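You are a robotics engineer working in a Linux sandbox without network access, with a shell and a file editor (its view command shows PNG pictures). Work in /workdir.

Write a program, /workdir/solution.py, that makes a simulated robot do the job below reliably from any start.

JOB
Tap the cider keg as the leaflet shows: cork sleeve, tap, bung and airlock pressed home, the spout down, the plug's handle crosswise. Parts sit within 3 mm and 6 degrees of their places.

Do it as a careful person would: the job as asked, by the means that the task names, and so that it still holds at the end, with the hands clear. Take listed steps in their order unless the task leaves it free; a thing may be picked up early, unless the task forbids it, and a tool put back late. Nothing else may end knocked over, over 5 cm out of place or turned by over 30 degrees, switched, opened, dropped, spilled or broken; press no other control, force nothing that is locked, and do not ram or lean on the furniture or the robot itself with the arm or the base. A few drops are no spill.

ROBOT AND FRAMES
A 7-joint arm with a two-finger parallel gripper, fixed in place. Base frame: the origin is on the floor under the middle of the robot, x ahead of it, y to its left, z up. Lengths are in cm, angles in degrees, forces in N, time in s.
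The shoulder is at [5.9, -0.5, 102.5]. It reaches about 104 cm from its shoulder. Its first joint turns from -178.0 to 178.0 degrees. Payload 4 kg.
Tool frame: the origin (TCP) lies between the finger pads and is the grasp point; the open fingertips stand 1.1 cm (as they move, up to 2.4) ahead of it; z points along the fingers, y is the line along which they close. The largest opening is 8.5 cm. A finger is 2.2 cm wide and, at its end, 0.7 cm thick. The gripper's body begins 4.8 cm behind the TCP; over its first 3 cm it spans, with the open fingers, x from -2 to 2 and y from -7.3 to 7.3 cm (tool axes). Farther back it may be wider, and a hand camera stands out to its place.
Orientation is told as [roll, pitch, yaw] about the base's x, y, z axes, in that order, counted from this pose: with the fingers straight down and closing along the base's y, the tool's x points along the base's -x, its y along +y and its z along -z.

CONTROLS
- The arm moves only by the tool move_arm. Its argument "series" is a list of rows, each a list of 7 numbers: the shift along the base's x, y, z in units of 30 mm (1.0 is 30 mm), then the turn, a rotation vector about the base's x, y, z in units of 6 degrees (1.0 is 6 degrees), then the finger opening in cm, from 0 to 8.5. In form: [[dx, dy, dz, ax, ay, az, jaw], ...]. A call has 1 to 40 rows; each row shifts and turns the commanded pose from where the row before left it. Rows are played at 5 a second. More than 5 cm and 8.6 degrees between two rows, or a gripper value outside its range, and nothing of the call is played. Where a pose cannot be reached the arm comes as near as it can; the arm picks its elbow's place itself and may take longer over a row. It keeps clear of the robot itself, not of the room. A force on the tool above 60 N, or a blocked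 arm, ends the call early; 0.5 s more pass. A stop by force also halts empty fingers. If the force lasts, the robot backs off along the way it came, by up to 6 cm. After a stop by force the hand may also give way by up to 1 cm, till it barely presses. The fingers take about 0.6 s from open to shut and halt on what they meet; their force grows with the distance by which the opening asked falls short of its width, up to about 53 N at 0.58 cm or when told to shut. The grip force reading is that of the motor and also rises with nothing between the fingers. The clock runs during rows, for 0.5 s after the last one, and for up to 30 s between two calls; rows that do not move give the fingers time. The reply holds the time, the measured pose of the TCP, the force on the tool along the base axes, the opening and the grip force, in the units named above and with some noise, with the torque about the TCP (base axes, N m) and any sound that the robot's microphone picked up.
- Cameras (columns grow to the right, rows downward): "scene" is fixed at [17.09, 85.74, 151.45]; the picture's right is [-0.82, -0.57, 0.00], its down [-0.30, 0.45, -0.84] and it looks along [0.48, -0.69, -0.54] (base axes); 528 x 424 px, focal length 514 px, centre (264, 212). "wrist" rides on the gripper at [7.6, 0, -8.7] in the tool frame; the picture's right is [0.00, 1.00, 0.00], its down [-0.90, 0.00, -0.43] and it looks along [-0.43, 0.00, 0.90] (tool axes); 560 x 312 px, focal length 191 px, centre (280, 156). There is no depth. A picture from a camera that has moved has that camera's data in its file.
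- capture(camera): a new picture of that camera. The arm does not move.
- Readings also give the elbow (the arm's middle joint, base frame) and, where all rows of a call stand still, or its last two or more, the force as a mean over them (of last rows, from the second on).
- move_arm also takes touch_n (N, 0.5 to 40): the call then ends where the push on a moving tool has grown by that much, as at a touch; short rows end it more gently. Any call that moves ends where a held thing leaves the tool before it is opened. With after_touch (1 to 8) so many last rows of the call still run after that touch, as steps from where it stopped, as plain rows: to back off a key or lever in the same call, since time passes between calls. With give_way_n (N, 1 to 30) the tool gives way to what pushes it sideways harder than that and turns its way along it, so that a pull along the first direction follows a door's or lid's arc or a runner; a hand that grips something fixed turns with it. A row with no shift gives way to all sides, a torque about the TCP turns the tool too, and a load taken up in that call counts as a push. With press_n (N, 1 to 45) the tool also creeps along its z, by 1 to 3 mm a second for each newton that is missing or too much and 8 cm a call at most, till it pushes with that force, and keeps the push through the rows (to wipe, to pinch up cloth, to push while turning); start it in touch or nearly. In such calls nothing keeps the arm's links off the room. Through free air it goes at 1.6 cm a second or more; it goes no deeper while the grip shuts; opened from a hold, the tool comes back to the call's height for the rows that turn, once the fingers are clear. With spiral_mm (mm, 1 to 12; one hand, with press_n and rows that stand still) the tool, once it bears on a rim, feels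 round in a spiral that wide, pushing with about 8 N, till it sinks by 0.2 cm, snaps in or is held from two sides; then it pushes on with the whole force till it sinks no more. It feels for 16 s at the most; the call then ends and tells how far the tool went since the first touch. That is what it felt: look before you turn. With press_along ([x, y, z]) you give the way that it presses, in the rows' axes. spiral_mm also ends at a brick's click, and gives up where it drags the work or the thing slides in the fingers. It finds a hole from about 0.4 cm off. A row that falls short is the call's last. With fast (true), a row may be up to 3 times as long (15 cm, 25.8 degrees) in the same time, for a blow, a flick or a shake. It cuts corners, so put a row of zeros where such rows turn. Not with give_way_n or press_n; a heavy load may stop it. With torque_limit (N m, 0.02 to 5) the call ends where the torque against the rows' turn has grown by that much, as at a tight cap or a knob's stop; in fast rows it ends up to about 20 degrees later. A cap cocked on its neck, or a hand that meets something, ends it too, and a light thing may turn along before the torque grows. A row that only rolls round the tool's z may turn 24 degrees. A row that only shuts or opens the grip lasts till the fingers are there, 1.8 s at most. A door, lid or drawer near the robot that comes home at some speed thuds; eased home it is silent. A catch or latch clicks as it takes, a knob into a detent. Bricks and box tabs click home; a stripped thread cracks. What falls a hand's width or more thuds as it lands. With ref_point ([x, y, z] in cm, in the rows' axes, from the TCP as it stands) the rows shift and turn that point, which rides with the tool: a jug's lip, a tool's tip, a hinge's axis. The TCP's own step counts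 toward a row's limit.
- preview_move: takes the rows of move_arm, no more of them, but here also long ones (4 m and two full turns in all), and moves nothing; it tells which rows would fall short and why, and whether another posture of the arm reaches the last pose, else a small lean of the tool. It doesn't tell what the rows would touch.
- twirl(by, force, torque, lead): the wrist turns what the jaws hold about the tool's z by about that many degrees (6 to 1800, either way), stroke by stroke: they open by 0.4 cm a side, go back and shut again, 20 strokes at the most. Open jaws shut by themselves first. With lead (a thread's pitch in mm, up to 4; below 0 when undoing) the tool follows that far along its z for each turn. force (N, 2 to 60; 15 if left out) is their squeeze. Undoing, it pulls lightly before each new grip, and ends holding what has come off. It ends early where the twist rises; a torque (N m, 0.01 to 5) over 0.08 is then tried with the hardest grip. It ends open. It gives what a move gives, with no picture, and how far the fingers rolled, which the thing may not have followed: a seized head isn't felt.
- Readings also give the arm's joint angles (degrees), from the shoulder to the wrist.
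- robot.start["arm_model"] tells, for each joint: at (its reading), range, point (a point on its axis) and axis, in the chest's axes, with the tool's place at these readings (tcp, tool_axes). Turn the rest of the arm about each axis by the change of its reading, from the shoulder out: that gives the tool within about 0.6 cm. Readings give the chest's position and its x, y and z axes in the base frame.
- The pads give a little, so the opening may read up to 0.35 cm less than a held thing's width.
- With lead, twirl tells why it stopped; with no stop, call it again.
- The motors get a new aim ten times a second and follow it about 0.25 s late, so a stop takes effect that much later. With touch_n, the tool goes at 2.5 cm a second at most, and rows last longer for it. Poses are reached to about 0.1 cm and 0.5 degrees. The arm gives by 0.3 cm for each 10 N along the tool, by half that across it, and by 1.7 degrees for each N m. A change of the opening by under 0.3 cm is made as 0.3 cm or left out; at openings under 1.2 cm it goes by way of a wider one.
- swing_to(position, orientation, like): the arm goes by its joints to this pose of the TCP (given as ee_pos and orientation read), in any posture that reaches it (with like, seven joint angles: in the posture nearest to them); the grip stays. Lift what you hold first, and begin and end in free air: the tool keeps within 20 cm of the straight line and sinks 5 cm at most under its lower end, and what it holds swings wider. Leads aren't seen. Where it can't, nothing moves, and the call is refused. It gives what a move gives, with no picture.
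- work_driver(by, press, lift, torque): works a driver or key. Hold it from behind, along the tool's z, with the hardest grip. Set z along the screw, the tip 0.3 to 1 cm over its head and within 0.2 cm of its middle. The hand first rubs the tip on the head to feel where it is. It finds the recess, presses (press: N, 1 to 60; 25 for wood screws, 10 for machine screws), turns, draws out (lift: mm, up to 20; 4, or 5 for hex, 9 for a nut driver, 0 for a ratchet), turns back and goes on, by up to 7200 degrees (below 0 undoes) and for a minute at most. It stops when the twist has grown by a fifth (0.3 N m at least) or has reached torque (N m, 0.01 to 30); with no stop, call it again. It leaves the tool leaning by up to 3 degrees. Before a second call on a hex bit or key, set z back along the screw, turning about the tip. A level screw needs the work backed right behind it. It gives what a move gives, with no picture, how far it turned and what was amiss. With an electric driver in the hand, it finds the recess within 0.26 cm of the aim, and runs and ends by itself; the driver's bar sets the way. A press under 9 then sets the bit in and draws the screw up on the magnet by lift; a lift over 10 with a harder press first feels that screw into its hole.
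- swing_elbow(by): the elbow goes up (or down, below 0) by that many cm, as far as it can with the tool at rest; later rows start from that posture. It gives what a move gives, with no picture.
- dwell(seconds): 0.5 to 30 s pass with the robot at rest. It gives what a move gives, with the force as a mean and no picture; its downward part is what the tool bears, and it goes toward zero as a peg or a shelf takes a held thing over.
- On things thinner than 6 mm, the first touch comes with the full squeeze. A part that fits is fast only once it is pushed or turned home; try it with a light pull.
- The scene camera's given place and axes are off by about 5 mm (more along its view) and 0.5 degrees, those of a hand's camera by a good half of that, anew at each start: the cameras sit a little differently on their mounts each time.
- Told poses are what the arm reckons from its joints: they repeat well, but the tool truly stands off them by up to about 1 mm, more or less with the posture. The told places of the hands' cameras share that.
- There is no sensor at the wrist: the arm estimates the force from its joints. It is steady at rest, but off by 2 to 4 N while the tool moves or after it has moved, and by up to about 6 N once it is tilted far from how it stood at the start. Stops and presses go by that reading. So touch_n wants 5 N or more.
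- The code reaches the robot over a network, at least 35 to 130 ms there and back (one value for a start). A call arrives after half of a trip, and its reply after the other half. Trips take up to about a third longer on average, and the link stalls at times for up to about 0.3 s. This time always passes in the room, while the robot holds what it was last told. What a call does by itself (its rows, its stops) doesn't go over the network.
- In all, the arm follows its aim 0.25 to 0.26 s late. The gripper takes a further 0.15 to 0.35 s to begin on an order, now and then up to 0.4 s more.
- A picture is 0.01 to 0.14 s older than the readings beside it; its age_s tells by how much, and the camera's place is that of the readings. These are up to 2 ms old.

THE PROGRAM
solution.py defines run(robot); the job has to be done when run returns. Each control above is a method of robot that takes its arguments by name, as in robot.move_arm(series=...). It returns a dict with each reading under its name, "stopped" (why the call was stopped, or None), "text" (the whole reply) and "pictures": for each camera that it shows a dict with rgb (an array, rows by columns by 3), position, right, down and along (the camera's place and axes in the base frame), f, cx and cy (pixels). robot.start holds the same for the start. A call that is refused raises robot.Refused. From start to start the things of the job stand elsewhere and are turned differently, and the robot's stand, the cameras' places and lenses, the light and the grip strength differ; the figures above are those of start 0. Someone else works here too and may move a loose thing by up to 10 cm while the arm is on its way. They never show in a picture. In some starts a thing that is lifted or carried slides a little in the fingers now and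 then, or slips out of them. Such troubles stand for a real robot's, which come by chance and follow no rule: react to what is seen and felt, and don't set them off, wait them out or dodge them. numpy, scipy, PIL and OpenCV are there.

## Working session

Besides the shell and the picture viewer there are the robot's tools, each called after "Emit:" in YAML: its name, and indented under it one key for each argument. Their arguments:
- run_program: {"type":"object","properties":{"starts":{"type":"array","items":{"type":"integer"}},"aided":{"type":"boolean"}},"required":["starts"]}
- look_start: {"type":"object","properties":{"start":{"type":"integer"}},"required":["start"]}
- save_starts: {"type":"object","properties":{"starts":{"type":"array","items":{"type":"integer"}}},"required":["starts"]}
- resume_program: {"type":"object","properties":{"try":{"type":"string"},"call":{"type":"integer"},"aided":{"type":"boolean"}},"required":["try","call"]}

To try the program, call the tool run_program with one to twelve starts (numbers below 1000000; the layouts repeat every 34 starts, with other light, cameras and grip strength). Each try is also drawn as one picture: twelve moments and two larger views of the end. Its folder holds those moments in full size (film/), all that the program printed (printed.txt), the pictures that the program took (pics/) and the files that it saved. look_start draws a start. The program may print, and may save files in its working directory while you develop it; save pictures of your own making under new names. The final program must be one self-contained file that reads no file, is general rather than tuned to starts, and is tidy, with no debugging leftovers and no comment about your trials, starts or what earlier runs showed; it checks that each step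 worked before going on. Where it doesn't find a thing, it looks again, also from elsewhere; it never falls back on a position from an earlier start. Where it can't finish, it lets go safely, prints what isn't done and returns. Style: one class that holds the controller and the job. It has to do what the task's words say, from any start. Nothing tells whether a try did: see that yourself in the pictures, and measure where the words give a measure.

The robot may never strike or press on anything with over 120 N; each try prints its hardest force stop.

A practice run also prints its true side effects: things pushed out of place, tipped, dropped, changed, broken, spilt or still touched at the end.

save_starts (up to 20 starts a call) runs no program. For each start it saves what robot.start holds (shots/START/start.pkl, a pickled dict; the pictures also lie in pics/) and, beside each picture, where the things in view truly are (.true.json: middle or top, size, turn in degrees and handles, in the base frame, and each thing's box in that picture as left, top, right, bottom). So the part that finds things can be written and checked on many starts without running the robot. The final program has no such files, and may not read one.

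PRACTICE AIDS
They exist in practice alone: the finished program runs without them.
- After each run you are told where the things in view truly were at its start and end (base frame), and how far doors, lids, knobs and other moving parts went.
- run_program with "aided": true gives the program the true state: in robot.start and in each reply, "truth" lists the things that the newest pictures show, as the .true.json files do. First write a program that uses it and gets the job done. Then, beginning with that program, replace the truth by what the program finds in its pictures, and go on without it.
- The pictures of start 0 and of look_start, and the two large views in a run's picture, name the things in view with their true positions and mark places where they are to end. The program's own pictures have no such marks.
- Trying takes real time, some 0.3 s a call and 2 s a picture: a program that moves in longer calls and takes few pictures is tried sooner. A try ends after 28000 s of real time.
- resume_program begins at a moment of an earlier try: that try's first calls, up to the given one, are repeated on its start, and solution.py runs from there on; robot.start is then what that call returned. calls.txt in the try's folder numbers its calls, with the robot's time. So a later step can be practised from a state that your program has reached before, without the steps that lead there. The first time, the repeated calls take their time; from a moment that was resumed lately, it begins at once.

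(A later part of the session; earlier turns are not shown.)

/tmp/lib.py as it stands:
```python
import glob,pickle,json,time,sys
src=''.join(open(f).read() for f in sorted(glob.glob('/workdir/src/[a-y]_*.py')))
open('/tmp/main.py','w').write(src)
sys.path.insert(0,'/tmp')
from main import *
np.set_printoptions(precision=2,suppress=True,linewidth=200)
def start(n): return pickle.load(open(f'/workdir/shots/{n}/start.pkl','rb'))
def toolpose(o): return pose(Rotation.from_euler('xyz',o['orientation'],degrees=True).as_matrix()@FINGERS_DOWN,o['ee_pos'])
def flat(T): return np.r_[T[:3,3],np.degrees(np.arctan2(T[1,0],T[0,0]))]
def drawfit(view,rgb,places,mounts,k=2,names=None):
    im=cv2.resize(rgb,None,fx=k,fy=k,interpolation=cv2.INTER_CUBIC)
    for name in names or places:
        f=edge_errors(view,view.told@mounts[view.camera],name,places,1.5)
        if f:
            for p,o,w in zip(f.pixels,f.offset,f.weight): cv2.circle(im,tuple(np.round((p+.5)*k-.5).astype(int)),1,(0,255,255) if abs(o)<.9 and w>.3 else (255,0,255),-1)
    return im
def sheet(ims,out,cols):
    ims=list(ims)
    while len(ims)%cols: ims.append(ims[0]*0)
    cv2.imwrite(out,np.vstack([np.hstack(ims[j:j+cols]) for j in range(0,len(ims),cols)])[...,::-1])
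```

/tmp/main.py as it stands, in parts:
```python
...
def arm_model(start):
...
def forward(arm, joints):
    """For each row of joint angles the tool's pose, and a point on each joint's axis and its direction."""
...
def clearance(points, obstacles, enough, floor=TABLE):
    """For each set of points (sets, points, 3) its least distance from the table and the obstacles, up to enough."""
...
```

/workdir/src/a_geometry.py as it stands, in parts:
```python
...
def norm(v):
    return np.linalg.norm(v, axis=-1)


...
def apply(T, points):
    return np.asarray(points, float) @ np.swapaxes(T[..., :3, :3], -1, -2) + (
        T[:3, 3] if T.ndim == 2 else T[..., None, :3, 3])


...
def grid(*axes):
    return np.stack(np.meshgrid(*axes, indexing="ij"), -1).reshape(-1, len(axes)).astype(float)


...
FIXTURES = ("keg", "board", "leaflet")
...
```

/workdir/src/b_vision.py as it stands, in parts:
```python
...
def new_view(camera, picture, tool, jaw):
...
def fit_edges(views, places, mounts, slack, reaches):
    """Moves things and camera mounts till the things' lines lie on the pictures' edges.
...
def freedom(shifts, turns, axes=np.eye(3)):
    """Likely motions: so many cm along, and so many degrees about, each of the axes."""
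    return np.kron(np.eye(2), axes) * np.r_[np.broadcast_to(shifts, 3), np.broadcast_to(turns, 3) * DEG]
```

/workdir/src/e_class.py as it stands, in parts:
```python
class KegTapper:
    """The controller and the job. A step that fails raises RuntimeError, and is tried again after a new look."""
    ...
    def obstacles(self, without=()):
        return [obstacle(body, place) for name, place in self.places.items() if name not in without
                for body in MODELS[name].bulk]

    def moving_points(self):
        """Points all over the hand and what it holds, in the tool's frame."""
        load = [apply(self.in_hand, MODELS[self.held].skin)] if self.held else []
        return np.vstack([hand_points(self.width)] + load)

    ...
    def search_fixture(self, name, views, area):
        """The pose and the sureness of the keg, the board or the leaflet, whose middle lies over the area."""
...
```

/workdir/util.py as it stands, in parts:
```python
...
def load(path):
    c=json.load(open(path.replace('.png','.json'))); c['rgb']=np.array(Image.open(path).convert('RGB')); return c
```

Emit:
run_program:
  starts: [58,59,60,61,62,63,64,65,66,67]
  aided: true

```text
start 58: the program ran to its end; ended at 32 s after 19 calls; force stops 0; side effects: none; picture: runs/012_start58/film.png
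truly, at the start (base frame, cm): tap plug middle [47.4, -5.1, 76.5], turned 25.0 degrees; cork sleeve middle [51.7, 24.0, 76.4], turned -90.0 degrees; wooden tap middle [52.5, 14.0, 78.1], turned -90.0 degrees; wooden bung middle [41.5, 24.8, 75.7], turned 123.0 degrees; white airlock middle [51.2, 31.8, 75.6], turned 153.0 degrees; fittings board middle [54.0, 18.0, 75.7], turned -90.0 degrees
truly, at the end (base frame, cm): tap plug middle [47.4, -5.1, 76.5], turned 25.0 degrees; cork sleeve middle [51.7, 24.0, 76.4], turned -90.0 degrees; wooden tap middle [52.5, 14.0, 78.1], turned -90.0 degrees; wooden bung middle [41.5, 24.8, 75.7], turned 123.0 degrees; white airlock middle [51.2, 31.8, 75.6], turned 153.0 degrees; fittings board middle [54.0, 18.0, 75.7], turned -90.0 degrees
keg [64.   -6.99 74.  ] 0.7337930554151535
board [53.73 17.82 74.  ] 0.6884035594095059
leaflet [78.16 32.59 74.  ] 0.507177102199772
look [50.58 26.73 93.63] [ 0.22 -0.27 -0.94] [ 41.8  34.2  -1.7  83.6  23.7  65.4 124.5] 2.8
look [62.03 15.96 94.39] [-0.15  0.04 -0.99] [13.9 48.5  1.3 51.4 -5.5 88.1 46.4] 4.4
look [50.93  6.67 93.66] [ 0.12  0.33 -0.94] [ -4.9  22.6   0.4 103.9 -26.2  51.2 -40.3] 5.0
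look [51.03 -4.24 99.65] [ 0.44 -0.25 -0.86] [   3.     8.    -3.7  116.6 -147.   -34.6  -60.5] 8.1

start 59: the program ran to its end; ended at 36 s after 21 calls; force stops 0; side effects: none; picture: runs/012_start59/film.png
truly, at the start (base frame, cm): tap plug middle [38.3, 33.5, 76.5], turned -151.0 degrees; cork sleeve middle [28.4, 60.8, 76.4], turned -45.0 degrees; wooden tap middle [36.1, 54.3, 78.1], turned -45.0 degrees; wooden bung middle [25.1, 41.7, 75.7], turned 84.0 degrees; white airlock middle [21.0, 52.1, 75.6], turned 161.0 degrees
truly, at the end (base frame, cm): tap plug middle [38.3, 33.5, 76.5], turned -151.0 degrees; cork sleeve middle [28.4, 60.8, 76.4], turned -45.0 degrees; wooden tap middle [36.1, 54.3, 78.1], turned -45.0 degrees; wooden bung middle [25.1, 41.7, 75.7], turned 84.0 degrees; white airlock middle [21.0, 52.1, 75.6], turned 161.0 degrees; fittings board middle [34.3, 58.2, 75.7], turned -45.0 degrees
keg [56.68 39.64 74.  ] 0.6836676154534023
board [33.88 57.34 74.  ] 0.6866440718309789
leaflet [41.43 75.44 74.  ] 0.5307647713095124
look [26.54 60.09 94.09] [ 0.3   0.   -0.95] [78.5 46.7 -1.9 57.6 19.5 73.3 94.9] 5.1
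look [35.46 61.39 90.52] [ 0.12 -0.11 -0.99] [68.3 65.6  0.8 22.2  7.9 95.5 -6.4] 5.6
look [38.29 47.27 93.68] [-0.07  0.35 -0.94] [ 47.2  32.6   0.8  86.6 -22.4  50.6 -65.6] 3.9
look [44.15 33.33 99.2 ] [ 0.52  0.17 -0.84] [  49.7   14.1   -2.6  111.3 -143.1  -31.9  -22.6] 7.3

start 60: the program ran to its end; ended at 36 s after 22 calls; force stops 0; side effects: none; picture: runs/012_start60/film.png
truly, at the start (base frame, cm): tap plug middle [56.1, 37.0, 76.5], turned -101.0 degrees; cork sleeve middle [40.0, 48.4, 76.4], turned -96.0 degrees; wooden tap middle [39.7, 38.4, 78.1], turned -96.0 degrees; wooden bung middle [34.3, 31.4, 75.7], turned 47.0 degrees; white airlock middle [54.6, 47.9, 75.6], turned 164.0 degrees
truly, at the end (base frame, cm): tap plug middle [56.1, 37.0, 76.5], turned -101.0 degrees; cork sleeve middle [40.0, 48.4, 76.4], turned -96.0 degrees; wooden tap middle [39.7, 38.4, 78.1], turned -96.0 degrees; wooden bung middle [34.3, 31.4, 75.7], turned 47.0 degrees; white airlock middle [54.6, 47.9, 75.6], turned 164.0 degrees; fittings board middle [41.6, 42.2, 75.7], turned -96.0 degrees
keg [56.14 16.08 74.  ] 0.7119791624136269
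board [43.05 40.72 74.  ] 0.6967554686398342
leaflet [71.97 42.01 74.  ] 0.6100737952297519
look [38.32 42.11 93.64] [ 0.33  0.11 -0.94] [-101.3  -28.9 -148.3   97.4   -5.4   40.2  102.5] 6.2
look [51.88 39.64 94.31] [-0.16 -0.04 -0.99] [-131.8  -56.3 -141.7   41.1  -32.8   98.4   64.6] 3.5
look [42.68 28.98 93.61] [-0.06  0.34 -0.94] [-131.2  -28.3 -141.5  100.6  -43.3   63.   -23.1] 4.9
look [44.04 21.47 99.17] [ 0.4  -0.36 -0.84] [-105.5  -24.  -144.1  100.5   22.6   57.7  124.2] 7.4

start 61: the program ran to its end; ended at 23 s after 16 calls; force stops 0; side effects: none; picture: runs/012_start61/film.png
truly, at the start (base frame, cm): tap plug middle [72.3, 24.8, 76.5], turned -24.0 degrees; cork sleeve middle [38.6, 19.7, 76.4], turned -44.0 degrees; wooden tap middle [46.3, 13.3, 78.1], turned -44.0 degrees; wooden bung middle [54.3, 6.2, 75.7], turned -29.0 degrees; white airlock middle [50.8, 2.0, 75.6], turned -26.0 degrees; fittings board middle [44.5, 17.1, 75.7], turned -44.0 degrees
truly, at the end (base frame, cm): tap plug middle [72.3, 24.8, 76.5], turned -24.0 degrees; cork sleeve middle [38.6, 19.7, 76.4], turned -44.0 degrees; wooden tap middle [46.3, 13.3, 78.1], turned -44.0 degrees; wooden bung middle [54.3, 6.2, 75.7], turned -29.0 degrees; white airlock middle [50.8, 2.0, 75.6], turned -26.0 degrees; fittings board middle [44.5, 17.1, 75.7], turned -44.0 degrees
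keg [73.53  5.04 74.  ] 0.725205140072724
board [45.88 16.9  74.  ] 0.6200273690315393
leaflet [53.44 49.24 74.  ] 0.4927437107509641
look [39.84 24.65 93.62] [ 0.22 -0.26 -0.94] [ 50.6  23.7   0.1 102.1  23.2  60.1 114.9] 3.2
look [54.91 18.68 93.67] [-0.27  0.08 -0.96] [15.4 44.4 -0.9 62.6 -7.8 86.9 73.3] 2.6
look [45.55  5.84 92.62] [ 0.2   0.4  -0.89] [-11.1  16.7   0.4 119.1 -39.   44.    6.7] 3.8
look [61.21 -1.46 99.13] [ 0.52  0.16 -0.84] [ -8.6  18.5   1.4 104.8 -30.6  30.3 -89.6] 5.4

start 62: the program ran to its end; ended at 68 s after 32 calls; force stops 0; side effects: none; picture: runs/012_start62/film.png
truly, at the start (base frame, cm): tap plug middle [81.4, 8.2, 76.5], turned -80.0 degrees; cork sleeve middle [70.3, 5.4, 76.4], turned -139.0 degrees; wooden tap middle [63.2, -1.7, 78.1], turned -139.0 degrees; wooden bung middle [58.1, -10.0, 75.8], turned -2.0 degrees; white airlock middle [64.3, 14.3, 75.6], turned 111.0 degrees
truly, at the end (base frame, cm): tap plug middle [81.4, 8.2, 76.5], turned -80.0 degrees; cork sleeve middle [70.3, 5.4, 76.4], turned -139.0 degrees; wooden tap middle [63.2, -1.7, 78.1], turned -139.0 degrees; wooden bung middle [58.1, -10.0, 75.8], turned -2.0 degrees; white airlock middle [64.3, 14.3, 75.6], turned 111.0 degrees; fittings board middle [67.2, -0.2, 75.7], turned -139.0 degrees; leaflet middle [81.1, -22.3, 87.3], turned -130.0 degrees
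keg [ 51.89 -18.18  74.  ] 0.7403715230189393
board [67.86  0.37 74.  ] 0.6858804454154606
leaflet [ 74.72 -15.73  74.  ] 0.6559788798584658
look [65.99  6.12 93.6 ] [ 0.27 -0.23 -0.93] [   2.3   38.6  -21.2   78.8 -143.3  -58.5 -124.3] 12.4
look [72.15 -4.16 94.59] [-0.08  0.   -1.  ] [ -3.6  63.5   0.5  18.7  -0.2 102.4   3.9] 12.9
look [61.03 -7.54 94.11] [ 0.15  0.26 -0.95] [-16.7  35.1   1.3  79.9 -20.4  62.6 -93.4] 4.8
look [43.38 -7.56 99.61] [ 0.26 -0.44 -0.86] [  10.6    6.    -1.3  119.3 -141.   -51.2  -96.1] 9.2

start 63: the program ran to its end; ended at 46 s after 24 calls; force stops 0; side effects: none; picture: runs/012_start63/film.png
truly, at the start (base frame, cm): tap plug middle [52.2, 2.7, 76.5], turned 155.0 degrees; cork sleeve middle [48.5, 24.6, 76.4], turned -39.0 degrees; wooden tap middle [56.7, 18.9, 78.1], turned -39.0 degrees; wooden bung middle [42.1, 27.1, 75.7], turned 157.0 degrees; white airlock middle [69.1, 17.9, 75.6], turned -8.0 degrees
truly, at the end (base frame, cm): tap plug middle [52.2, 2.7, 76.5], turned 155.0 degrees; cork sleeve middle [48.5, 24.6, 76.4], turned -39.0 degrees; wooden tap middle [56.7, 18.9, 78.1], turned -39.0 degrees; wooden bung middle [42.1, 27.1, 75.7], turned 157.0 degrees; white airlock middle [69.1, 17.9, 75.6], turned -8.0 degrees; fittings board middle [54.6, 22.6, 75.7], turned -39.0 degrees
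keg [70.9   6.08 74.  ] 0.7572686505634976
board [53.65 23.35 74.  ] 0.644723597963651
leaflet [57.61 42.95 74.  ] 0.5177494820895469
look [44.73 26.15 93.58] [ 0.34 -0.06 -0.94] [  19.4   25.   -34.9  105.9 -137.6  -51.  -135.6] 10.4
look [57.73 28.16 94.59] [-0.07 -0.04 -1.  ] [27.7 46.6 -1.9 54.4  1.5 83.6  0.7] 11.5
look [55.53 14.4  93.59] [ 0.12  0.33 -0.94] [  5.8  27.9   1.2  95.1 -25.   51.  -51.7] 3.2
look [58.54 -0.4  99.14] [ 0.52  0.17 -0.84] [ -6.7  15.2   2.6 109.7 -32.2  28.8 -88.7] 2.4

start 64: the program ran to its end; ended at 29 s after 20 calls; force stops 0; side effects: none; picture: runs/012_start64/film.png
truly, at the start (base frame, cm): tap plug middle [30.6, 57.6, 76.5], turned 66.0 degrees; cork sleeve middle [35.3, 47.9, 76.4], turned -97.0 degrees; wooden tap middle [34.8, 37.9, 78.1], turned -97.0 degrees; wooden bung middle [54.0, 36.5, 75.7], turned 13.0 degrees; white airlock middle [52.4, 49.2, 75.6], turned 60.0 degrees
truly, at the end (base frame, cm): tap plug middle [30.6, 57.6, 76.5], turned 66.0 degrees; cork sleeve middle [35.3, 47.9, 76.4], turned -97.0 degrees; wooden tap middle [34.8, 37.9, 78.1], turned -97.0 degrees; wooden bung middle [54.0, 36.5, 75.7], turned 13.0 degrees; white airlock middle [52.4, 49.2, 75.6], turned 60.0 degrees; fittings board middle [36.8, 41.7, 75.7], turned -97.0 degrees
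keg [49.55 17.66 74.  ] 0.7349222507614356
board [36.96 41.62 74.  ] 0.6550043734493635
leaflet [67.06 45.83 74.  ] 0.5753329877342497
look [32.99 45.59 93.93] [ 0.3  -0.   -0.95] [67.3 30.7 -2.3 88.3 21.4 56.6 99.6] 5.3
look [45.79 40.43 94.31] [-0.15 -0.04 -0.99] [43.4 45.8  1.1 56.9 -5.2 85.2 47. ] 3.5
look [36.43 29.8  93.62] [-0.07  0.35 -0.94] [ 29.9  18.4  -0.5 110.7 -26.7  46.9 -44.7] 4.8
look [34.83 18.49 99.16] [ 0.52 -0.17 -0.84] [ 52.2   3.2  -9.5 124.8  42.3  53.7  34.7] 5.0

start 65: the program ran to its end; ended at 38 s after 23 calls; force stops 0; side effects: none; picture: runs/012_start65/film.png
truly, at the start (base frame, cm): tap plug middle [56.9, 52.4, 76.5], turned 79.0 degrees; cork sleeve middle [36.7, 49.0, 76.4], turned -90.0 degrees; wooden tap middle [37.5, 39.0, 78.1], turned -90.0 degrees; wooden bung middle [27.1, 44.8, 75.7], turned -105.0 degrees; white airlock middle [53.7, 41.9, 75.6], turned -59.0 degrees
truly, at the end (base frame, cm): tap plug middle [56.9, 52.4, 76.5], turned 79.0 degrees; wooden tap middle [37.5, 39.0, 78.1], turned -90.0 degrees; wooden bung middle [27.1, 44.8, 75.7], turned -105.0 degrees; white airlock middle [53.7, 41.9, 75.6], turned -59.0 degrees; fittings board middle [39.0, 43.0, 75.7], turned -90.0 degrees
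keg [51.   17.61 74.  ] 0.713650753744218
board [40.88 42.64 74.  ] 0.7060854424510086
leaflet [69.02 47.02 74.  ] 0.6687874569995513
look [36.4  46.63 93.95] [ 0.3  -0.   -0.95] [ 66.3  33.4   1.2  83.3  18.3  57.3 105.4] 3.5
look [49.72 42.2  94.34] [-0.15 -0.04 -0.99] [42.3 53.   2.  42.2 -5.8 92.8 48.2] 3.3
look [43.03 32.7  94.07] [-0.15  0.26 -0.95] [ 30.4  29.9   0.2  89.6 -20.3  61.9 -80.5] 6.5
look [38.03 20.51 99.63] [ 0.45 -0.25 -0.86] [  55.3   10.7   -2.2  113.6 -143.1  -60.  -107.4] 9.6

start 66: the program ran to its end; ended at 32 s after 20 calls; force stops 0; side effects: none; picture: runs/012_start66/film.png
truly, at the start (base frame, cm): tap plug middle [41.1, 35.2, 77.3], turned 160.0 degrees; cork sleeve middle [42.4, 41.1, 76.4], turned -88.0 degrees; wooden tap middle [43.5, 31.1, 78.1], turned -88.0 degrees; wooden bung middle [57.6, 43.4, 75.7], turned 161.0 degrees; white airlock middle [48.3, 53.6, 75.6], turned -163.0 degrees
truly, at the end (base frame, cm): tap plug middle [41.1, 35.2, 77.3], turned 160.0 degrees; cork sleeve middle [42.4, 41.1, 76.4], turned -88.0 degrees; wooden tap middle [43.5, 31.1, 78.1], turned -88.0 degrees; wooden bung middle [57.6, 43.4, 75.7], turned 161.0 degrees; white airlock middle [48.3, 53.6, 75.6], turned -163.0 degrees; fittings board middle [44.9, 35.2, 75.7], turned -88.0 degrees
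keg [54.91 13.35 74.  ] 0.7162311365458078
board [45.34 35.54 74.  ] 0.6017580177634955
leaflet [72.89 44.36 74.  ] 0.6169677206574107
look [41.3  41.82 94.05] [ 0.26 -0.15 -0.95] [59.2 36.7 -0.7 77.1 19.7 67.4 82.3] 3.9
look [53.61 33.88 94.39] [-0.15  0.04 -0.99] [31.7 47.1 -0.2 54.3 -6.6 84.8 28. ] 3.4
look [42.83 24.37 93.61] [ 0.12  0.33 -0.94] [ 23.   16.6   0.1 113.4 -24.5  38.6 -66.8] 5.0
look [41.95 16.15 99.62] [ 0.44 -0.25 -0.86] [  45.1    9.5   -2.4  115.  -141.9  -54.8  -99.5] 7.8

start 67: the program ran to its end; ended at 32 s after 21 calls; force stops 0; side effects: none; picture: runs/012_start67/film.png
truly, at the start (base frame, cm): tap plug middle [35.1, 57.5, 76.5], turned -61.0 degrees; cork sleeve middle [40.4, 48.3, 76.4], turned -90.0 degrees; wooden tap middle [41.2, 38.3, 78.1], turned -90.0 degrees; wooden bung middle [27.1, 44.4, 75.7], turned 105.0 degrees; white airlock middle [44.6, 58.7, 75.6], turned 135.0 degrees
truly, at the end (base frame, cm): tap plug middle [35.1, 57.5, 76.5], turned -61.0 degrees; cork sleeve middle [40.4, 48.3, 76.4], turned -90.0 degrees; wooden tap middle [41.2, 38.3, 78.1], turned -90.0 degrees; wooden bung middle [27.1, 44.4, 75.7], turned 105.0 degrees; white airlock middle [44.6, 58.7, 75.6], turned 135.0 degrees; fittings board middle [42.7, 42.3, 75.7], turned -90.0 degrees
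keg [49.06 17.16 74.  ] 0.7279858404839481
board [42.54 41.62 74.  ] 0.673266742717136
leaflet [65.37 40.   74.  ] 0.4938621296036628
look [38.04 45.6  93.95] [ 0.3  -0.   -0.95] [ 65.3  33.1   3.1  83.7  16.6  56.4 108.7] 4.3
look [51.37 41.13 94.31] [-0.16 -0.04 -0.99] [39.7 54.6 -0.8 39.1 -3.6 94.6 48.9] 3.5
look [44.81 31.67 94.02] [-0.15  0.26 -0.95] [ 28.2  31.1  -0.2  87.4 -19.7  63.3 -79. ] 5.7
look [34.3  18.   99.18] [ 0.52 -0.16 -0.84] [ 54.3   2.1  -7.7 126.   42.1  53.6  34.3] 6.3
```

```bash
cd /workdir && cat >> /tmp/lib.py <<'EOF'
def rec(n):
    f=sorted(glob.glob(f'/workdir/runs/*_start{n}/rec.pkl'))[-1]
    r=pickle.load(open(f,'rb')); return r
def area_of(k):
    area=grid(np.arange(10,110,1.5),np.arange(-100,100,1.5),[0]); d=norm(area[:,:2]-[6,0]); return area[(d>28)&(d<110)]
EOF
cat > /tmp/t53.py <<'EOF'
from lib import *
r=rec(53); s=r['start']
print({k:v for k,v in s.items() if k in('ee_pos','orientation','joint angles')})
k=KegTapper(Record(start=s))
sh=r['shots'][0]; v=new_view('scene',sh['picture'],k.tool,8.5)
for name in FIXTURES:
    k.places[name],q=k.search_fixture(name,[v],area_of(k)); print(name,flat(k.places[name]),q)
pts=apply(k.tool[None],k.moving_points())
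print(clearance(pts,k.obstacles(),10),clearance(pts,k.stand,10))
tools,piv,_=forward(k.arm,k.joints[None]); print(piv)
cv2.imwrite('/tmp/o.png',drawfit(v,sh['picture']['rgb'],k.places,k.mounts)[...,::-1])
for n in range(34,68):
    s=rec(n)['start']; print(n,s['ee_pos'],s['joint angles'],np.round(arm_model(s).shoulder,1))
EOF
cd /tmp && OMP_NUM_THREADS=1 python t53.py
```

```text
{'ee_pos': [37.39, -3.87, 116.17], 'orientation': [-0.1, 0.0, 0.0], 'joint angles': [-123.0, -29.6, -69.0, 83.5, -28.6, 105.9, -131.7]}
keg [48.38 13.47 74.   -0.32] 0.7551545416315397
board [49.28 44.47 74.   98.03] 0.4264948870639623
leaflet [69.34 47.79 74.    0.5 ] 0.6658606007695198
[10.] [10.]
[[[  5.99   0.    89.65]
  [  5.54   0.29 102.49]
  [ 10.66   9.36 120.79]
  [ 16.8   18.38 138.78]
  [ 30.6    3.73 144.2 ]
  [ 37.39  -3.86 147.12]
  [ 37.4   -3.87 130.37]]]
34 [37.77, 22.49, 117.05] [30.5, 10.8, -6.1, 71.6, 1.2, 97.6, 143.7] [  6.   -0.  102.5]
35 [22.34, 30.27, 111.41] [61.2, 4.1, -0.3, 89.7, 0.0, 86.2, 118.5] [  6.   -0.  102.5]
36 [45.03, 9.35, 111.45] [-29.0, 22.0, -63.7, 79.0, 19.5, 90.8, 147.4] [  6.    0.  102.5]
37 [35.94, 10.9, 117.35] [122.3, -19.3, 76.1, 83.7, 19.0, 100.6, 136.6] [  6.   -0.  102.5]
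38 [18.67, 32.61, 111.38] [68.0, 5.1, -0.7, 88.7, 0.1, 86.4, 111.3] [  6.   -0.  102.5]
39 [30.41, 22.2, 122.95] [41.7, 4.1, -0.3, 68.5, 0.0, 107.4, 138.0] [  6.    0.  102.5]
40 [22.22, 30.33, 119.2] [66.7, 4.5, 5.8, 75.0, -0.5, 100.4, 118.9] [  6.    0.  102.5]
41 [40.99, 20.82, 111.42] [13.6, 14.2, -22.8, 78.7, 5.5, 88.2, 143.9] [  6.   -0.  102.5]
42 [18.77, 32.64, 118.75] [72.8, 5.5, 5.0, 74.8, -0.5, 99.9, 112.1] [  6.    0.  102.5]
43 [15.05, 34.5, 119.11] [74.9, 6.5, -0.3, 72.9, 0.0, 100.6, 104.8] [  6.    0.  102.5]
44 [36.08, 10.65, 117.95] [121.1, -18.0, 77.0, 82.6, 17.9, 101.0, 138.9] [  6.    0.  102.5]
45 [40.09, 22.64, 115.34] [24.4, 13.8, -12.5, 71.3, 3.0, 95.2, 143.6] [  6.   -0.  102.5]
46 [28.67, 24.41, 124.12] [47.6, 5.1, 0.8, 65.0, 0.0, 109.9, 133.2] [  6.    0.  102.5]
47 [8.14, 36.72, 111.41] [85.2, 7.4, -1.5, 85.9, 0.2, 86.6, 93.3] [  6.    0.  102.5]
48 [29.59, 30.74, 111.42] [50.9, 10.1, -1.7, 82.8, 0.3, 87.1, 127.3] [  6.   -0.  102.5]
49 [39.77, 22.99, 111.4] [22.4, 13.8, -15.6, 78.6, 3.6, 88.1, 142.1] [  6.   -0.  102.5]
50 [39.21, 23.96, 116.03] [29.6, 13.8, -8.5, 69.8, 2.0, 96.7, 142.4] [  6.   -0.  102.5]
51 [13.98, 34.88, 114.35] [76.7, 6.0, -0.2, 82.2, 0.0, 91.8, 103.1] [  6.   -0.  102.5]
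52 [23.29, 29.55, 120.31] [59.4, 4.8, -0.1, 72.6, 0.0, 102.6, 120.5] [  6.   -0.  102.5]
53 [37.39, -3.87, 116.17] [-123.0, -29.6, -69.0, 83.5, -28.6, 105.9, -131.7] [  6.    0.  102.5]
54 [35.92, 11.28, 119.11] [124.6, -19.5, 76.4, 80.2, 19.5, 103.6, 135.9] [  6.   -0.  102.5]
55 [36.69, 8.1, 119.16] [119.9, -21.3, 74.4, 80.3, 21.2, 104.8, 138.9] [  6.   -0.  102.5]
56 [9.58, 36.39, 111.41] [83.9, 7.1, -0.4, 86.3, 0.1, 86.6, 95.7] [  6.    0.  102.5]
57 [34.8, 30.03, 117.64] [47.7, 14.6, 2.4, 65.5, -0.6, 99.9, 134.5] [  6.   -0.  102.5]
58 [38.16, 25.68, 111.42] [35.5, 13.5, -3.9, 78.5, 1.0, 88.1, 140.6] [  6.    0.  102.5]
59 [44.04, 19.66, 116.4] [11.7, 17.8, -23.8, 65.1, 7.2, 98.5, 146.7] [  6.    0.  102.5]
60 [44.2, 1.88, 111.41] [-48.4, 34.8, -93.3, 82.1, 35.2, 98.4, 140.1] [  6.   -0.  102.5]
61 [38.59, 24.35, 115.15] [33.1, 13.0, -4.8, 72.3, 1.1, 94.8, 142.4] [  6.   -0.  102.5]
62 [36.34, -9.74, 118.56] [0.8, 0.6, 19.3, 80.3, -0.3, 99.1, -161.6] [  6.    0.  102.5]
63 [35.07, -13.36, 117.93] [-15.6, 1.0, 9.6, 81.1, -0.2, 98.0, -154.7] [  6.   -0.  102.5]
64 [37.2, 5.78, 119.14] [116.7, -22.8, 73.0, 80.4, 22.6, 105.4, 141.3] [  6.   -0.  102.5]
65 [18.58, 32.68, 118.64] [73.0, 5.5, 4.9, 75.0, -0.5, 99.7, 111.8] [  6.    0.  102.5]
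66 [15.9, 34.07, 119.78] [76.9, 6.3, 3.9, 71.9, -0.5, 101.8, 106.9] [  6.   -0.  102.5]
67 [17.17, 33.46, 120.03] [75.0, 6.1, 4.5, 71.6, -0.6, 102.3, 109.3] [  6.   -0.  102.5]
```

View /tmp/o.png

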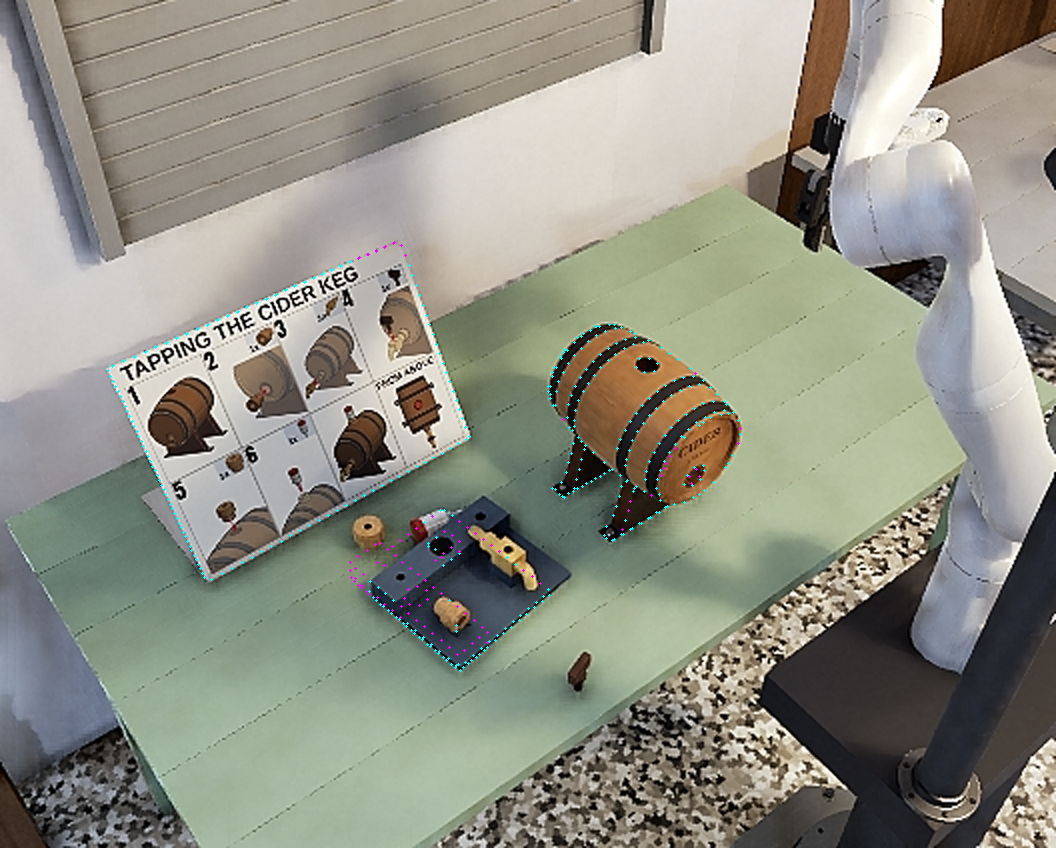

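```bash
cd /tmp && cat > t_cal.py <<'EOF'
from lib import *
r=rec(34)
for t in r['shots'][2]['truth']: print(t)
print(r['start'].keys())
def views_of(r): return [new_view(s['camera'],s['picture'],s['tool'],s['width']) for s in r['shots']]
def truth_of(r):
    out={}
    for s in r['shots']:
        for t in s['truth'] or []: out[t['name']]=t
    return out
EOF
OMP_NUM_THREADS=1 python t_cal.py
```

```text
{'name': 'tap plug', 'centre': [67.9, 18.7, 76.5], 'size': [4.0, 1.9, 5.1], 'yaw': 30.0, 'tilt': 0, 'foot_top_z': [74.0, 79.1]}
{'name': 'cork sleeve', 'centre': [51.5, 25.6, 76.4], 'size': [3.2, 3.2, 3.8], 'yaw': -90.0, 'tilt': 90, 'foot_top_z': [74.8, 78.0]}
{'name': 'wooden tap', 'centre': [52.3, 15.6, 78.1], 'size': [2.6, 3.8, 11.2], 'yaw': -90.0, 'tilt': 90, 'foot_top_z': [76.2, 80.0]}
{'name': 'wooden bung', 'centre': [58.7, 37.9, 75.7], 'size': [4.0, 4.0, 3.4], 'yaw': -142.0, 'tilt': 0, 'foot_top_z': [74.0, 77.4]}
{'name': 'white airlock', 'centre': [66.3, 11.9, 75.6], 'size': [3.4, 3.4, 7.4], 'yaw': -178.0, 'tilt': 88, 'foot_top_z': [73.4, 77.9]}
{'name': 'fittings board', 'centre': [53.8, 19.6, 75.7], 'size': [20.0, 16.0, 3.4], 'yaw': -90.0, 'tilt': 0, 'foot_top_z': [74.0, 77.4]}
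{'name': 'leaflet', 'centre': [92.3, 38.7, 87.3], 'size': [42.0, 19.3, 26.5], 'yaw': -83.0, 'tilt': 0, 'foot_top_z': [74.0, 100.5]}
dict_keys(['stopped', 'text', 'time_s', 'ee_pos', 'orientation', 'wrist_force', 'wrist_torque', 'grip_width', 'finger_force', 'joint angles', 'elbow', 'chest position', 'chest axes', 'truth', 'arm_model'])
```

```bash
cd /tmp && cat >> lib.py <<'EOF'
NAMES={'tap plug':'plug','cork sleeve':'sleeve','wooden tap':'tap','wooden bung':'bung','white airlock':'airlock','fittings board':'board','leaflet':'leaflet'}
def views_of(r): return [new_view(s['camera'],s['picture'],s['tool'],s['width']) for s in r['shots']]
def truth_of(r):
    out={}
    for s in r['shots']:
        for t in s['truth'] or []: out[NAMES[t['name']]]=t
    return out
def mt(T): return np.r_[T[:3,3],np.degrees(Rotation.from_matrix(T[:3,:3]).as_rotvec())]
EOF
cat > t_cal.py <<'EOF'
from lib import *
from multiprocessing import Pool
def one(n):
    r=rec(n); k=KegTapper(Record(start=r['start'])); V=views_of(r); tr=truth_of(r); t0=time.time()
    if len(V)<5: return f"{n} no data",None
    for name in FIXTURES: k.places[name],q=k.search_fixture(name,V[:1],area_of(k))
    W=V[2:6]; A=area_of(k)
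    for name in ('board','keg'):
        near=A[norm(A[:,:2]-k.places[name][:2,3])<5]
        k.places[name],q=k.search_fixture(name,W,near)
    flatm=freedom((1,1,0),(0,0,3))
    slack=dict(keg=flatm,board=flatm,wrist=freedom(.3,.3))
    k.places,k.mounts,sup=fit_edges(W,k.places,k.mounts,slack,(4,3,2,2,1.5))
    slack.update(scene=freedom((.5,.5,1),.5),leaflet=freedom((2,2,0),(0,0,5)))
    k.places,k.mounts,sup=fit_edges(V[:6],k.places,k.mounts,dict(scene=slack['scene'],leaflet=slack['leaflet'],keg=flatm*1e-3,board=flatm*1e-3),(10,7,5,3))
    k.places,k.mounts,sup=fit_edges(V[:6],k.places,k.mounts,slack,(3,2,2,1.5))
    b=flat(k.places['board']); tb=tr['board']
    e=np.r_[b[:2]-tb['centre'][:2],(b[3]-tb['yaw']-90+180)%360-180]
    return f"{n} {time.time()-t0:.1f}s board err {e} keg {flat(k.places['keg'])} wr {mt(k.mounts['wrist'])} sc {mt(k.mounts['scene'])} "+' '.join('%.2f'%sup[x] for x in FIXTURES),(k.places,k.mounts)
if __name__=='__main__':
    with Pool(2) as p: out=p.map(one,range(34,68))
    for o in out: print(o[0])
    pickle.dump({n:o[1] for n,o in zip(range(34,68),out)},open('/tmp/cal.pkl','wb'))
EOF
OMP_NUM_THREADS=1 python t_cal.py
```

```text
34 2.8s board err [ 0.11 -0.05  0.22] keg [69.54 -2.1  74.    0.04] wr [ 0.15 -0.1   0.43  0.06  0.2   0.06] sc [ 0.62  0.44 -0.18 -0.13  0.11  0.24] 0.90 0.82 0.72
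35 3.1s board err [0.08 0.04 0.46] keg [49.52 12.99 74.    0.04] wr [ 0.12  0.26 -0.2  -0.17 -0.12 -0.02] sc [-0.12  0.04  0.67 -0.14  0.04 -0.05] 0.86 0.79 0.78
36 2.7s board err [-0.11  0.12  0.14] keg [49.41 23.14 74.    0.14] wr [ 0.18  0.04  0.05  0.64 -0.12 -0.02] sc [ 0.05 -0.06 -1.05 -0.47  0.07  0.49] 0.75 0.65 0.69
37 2.7s board err [-0.11  0.09  0.03] keg [54.39  8.13 74.    0.1 ] wr [-0.03 -0.11  0.17 -0.67  0.09 -0.04] sc [ 0.42  0.06  0.74 -0.3  -0.16 -0.2 ] 0.92 0.83 0.79
38 2.7s board err [ 0.02 -0.2  -0.15] keg [59.49 17.88 74.    0.32] wr [ 0.22  0.04  0.02  0.06 -0.05 -0.23] sc [ 0.86 -1.83  0.44 -0.72  0.06  0.35] 0.87 0.82 0.79
39 2.8s board err [0.02 0.2  0.32] keg [49.45 28.2  74.    0.15] wr [-0.1  -0.04 -0.19  0.36  0.09 -0.21] sc [ 0.33  0.33 -0.13  0.06 -0.09 -0.3 ] 0.84 0.70 0.71
40 3.0s board err [0.13 0.01 0.05] keg [64.8  26.47 74.   44.98] wr [ 0.32  0.11 -0.1  -0.04 -0.06  0.01] sc [ 0.19 -0.28  0.62 -0.11 -0.38  0.3 ] 0.80 0.74 0.78
41 2.8s board err [-0.03 -0.01  0.11] keg [49.32 12.98 74.    0.01] wr [-0.07  0.03  0.52  0.01 -0.13  0.22] sc [ 0.56 -1.94 -0.97 -1.11 -0.05  0.3 ] 0.82 0.72 0.74
42 2.8s board err [-0.1  -0.09  0.22] keg [49.27  7.89 74.   -0.06] wr [-0.13  0.14 -0.34 -0.02  0.05 -0.13] sc [ 0.08  0.07 -0.2   0.21  0.27 -0.03] 0.87 0.78 0.73
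43 2.9s board err [-0.05 -0.14  0.38] keg [59.37  7.9  74.    0.07] wr [0.28 0.09 0.12 0.18 0.02 0.12] sc [ 0.68 -0.72 -0.41 -0.54  0.49 -0.13] 0.89 0.83 0.70
44 3.0s board err [0.04 0.08 0.01] keg [71.74  5.34 74.   45.01] wr [-0.01  0.13 -0.44 -0.04 -0.04  0.08] sc [-0.52  0.    0.09 -0.23 -0.23  0.09] 0.83 0.79 0.69
45 3.0s board err [-0.08  0.    0.29] keg [49.33 13.02 74.    0.08] wr [-0.14  0.29  0.07 -0.16 -0.08 -0.04] sc [ 0.48  0.36 -0.47 -0.14 -0.1  -0.18] 0.89 0.83 0.74
46 3.3s board err [ 0.03 -0.07  0.01] keg [49.4  22.93 74.    0.16] wr [-0.27 -0.06 -0.14  0.15 -0.06  0.15] sc [ 0.59 -0.52 -0.66 -0.27  0.17 -0.25] 0.88 0.84 0.64
47 2.9s board err [ 0.17  0.03 -0.07] keg [49.56 18.03 74.    0.11] wr [ 0.1  -0.11 -0.21 -0.12 -0.1   0.11] sc [-0.12  0.52  0.28  0.21 -0.    0.29] 0.88 0.77 0.83
48 2.7s board err [ 0.02 -0.03 -0.32] keg [71.69 19.29 74.   45.08] wr [ 0.05 -0.19  0.41 -0.15  0.02  0.66] sc [-0.74 -0.13 -0.12  0.08  0.49  0.05] 0.86 0.79 0.83
49 3.0s board err [-0.03  0.06 -0.09] keg [ 64.42 -26.93  74.    -0.02] wr [-0.07  0.12  0.14 -0.28 -0.04 -0.36] sc [-0.06 -0.46 -0.71 -0.19  0.39  0.27] 0.87 0.77 0.82
50 2.9s board err [-0.05 -0.2   0.12] keg [54.42 27.81 74.   -0.01] wr [ 0.21  0.17  0.36 -0.3   0.28 -0.  ] sc [-0.12 -0.4  -0.57 -0.2  -0.13  0.45] 0.86 0.81 0.79
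51 3.0s board err [-0.11  0.05 -0.35] keg [54.32 13.06 74.    0.18] wr [-0.22 -0.03  0.61 -0.03  0.08 -0.04] sc [-0.17 -0.36  0.07 -0.11  0.14 -0.28] 0.77 0.69 0.72
52 2.9s board err [ 0.    0.09 -0.17] keg [ 69.37 -11.93  74.    -0.07] wr [ 0.45 -0.27  0.14  0.23 -0.14  0.09] sc [-0.32 -0.18  0.54 -0.2  -0.09 -0.28] 0.89 0.80 0.80
53 no data
54 3.0s board err [-0.05  0.02  0.35] keg [49.34 23.02 74.    0.05] wr [-0.2   0.2  -0.28  0.03 -0.32  0.19] sc [ 0.07 -0.56 -1.19  0.16  0.07 -0.5 ] 0.91 0.83 0.85
55 2.9s board err [ 0.1  -0.09 -0.01] keg [49.47 17.88 74.    0.  ] wr [-0.16  0.13  0.37 -0.22 -0.07 -0.18] sc [ 0.82 -1.06 -1.11 -0.42 -0.16  0.44] 0.86 0.85 0.71
56 3.0s board err [-0.03 -0.13  0.28] keg [49.52  7.91 74.   -0.12] wr [ 0.19 -0.13 -0.73  0.15 -0.3  -0.15] sc [-0.1   0.07 -0.06 -0.1  -0.22  0.38] 0.77 0.66 0.68
57 2.9s board err [-0.24  0.01 -0.5 ] keg [49.17  8.06 74.    0.27] wr [-0.22  0.05  0.22 -0.43  0.11 -0.22] sc [ 0.08 -1.85 -0.91 -0.62  0.24  0.02] 0.85 0.73 0.85
58 2.8s board err [ 0.1  -0.04 -0.04] keg [64.49 -7.01 74.    0.06] wr [ 0.21 -0.12  0.03  0.23 -0.35 -0.09] sc [ 0.43  0.05 -0.68  0.14 -0.11 -0.04] 0.88 0.82 0.73
59 2.9s board err [ 0.14 -0.03  0.25] keg [57.71 40.56 74.   44.86] wr [-0.46 -0.1   0.48  0.11 -0.12 -0.22] sc [ 0.36 -0.37 -0.94  0.2  -0.53 -0.11] 0.91 0.81 0.86
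60 4.0s board err [ 0.12 -0.03 -0.38] keg [54.47 17.96 74.   -0.06] wr [-0.02  0.01 -0.39  0.09  0.03 -0.14] sc [-0.06 -0.18  0.82 -0.82 -0.02 -0.08] 0.82 0.77 0.84
61 3.5s board err [ 0.03  0.17 -0.04] keg [71.73  5.39 74.   44.94] wr [ 0.04  0.4   0.04  0.19 -0.05  0.17] sc [ 0.72 -1.05 -0.43 -0.57 -0.1   0.76] 0.89 0.84 0.74
62 3.1s board err [ 0.02 -0.01 -0.61] keg [ 51.18 -18.6   74.   -45.12] wr [-0.34  0.12  0.   -0.43  0.26  0.05] sc [-0.15 -0.33  0.6  -0.04  0.51  0.23] 0.89 0.84 0.77
63 3.6s board err [-0.04 -0.14 -0.03] keg [71.72  5.2  74.   45.16] wr [-0.44 -0.42  0.26 -0.18  0.39 -0.45] sc [ 0.51 -0.05  1.14  0.27  0.07  0.01] 0.82 0.77 0.63
64 2.9s board err [ 0.14 -0.13 -0.38] keg [49.52 17.91 74.    0.16] wr [ 0.02 -0.17  0.23  0.03 -0.03 -0.12] sc [ 0.1  -1.98 -0.58 -1.01 -0.09 -0.23] 0.86 0.82 0.56
65 3.0s board err [ 0.02  0.01 -0.01] keg [49.4  18.   74.    0.01] wr [ 0.27 -0.08  0.01  0.12  0.29  0.17] sc [ 2.14 -0.81 -0.27 -0.24 -1.13 -0.59] 0.80 0.78 0.63
66 2.8s board err [-0.14  0.1  -0.2 ] keg [54.32 13.04 74.    0.07] wr [ 0.06  0.05 -0.43  0.14  0.36 -0.12] sc [ 0.43 -1.83 -0.59 -0.96  0.12  0.16] 0.81 0.59 0.68
67 3.0s board err [0.03 0.23 0.3 ] keg [49.45 18.12 74.    0.06] wr [ 0.26  0.05 -0.27  0.17  0.02  0.38] sc [ 0.25 -1.63 -1.25 -0.97 -0.51 -0.22] 0.86 0.75 0.63
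```

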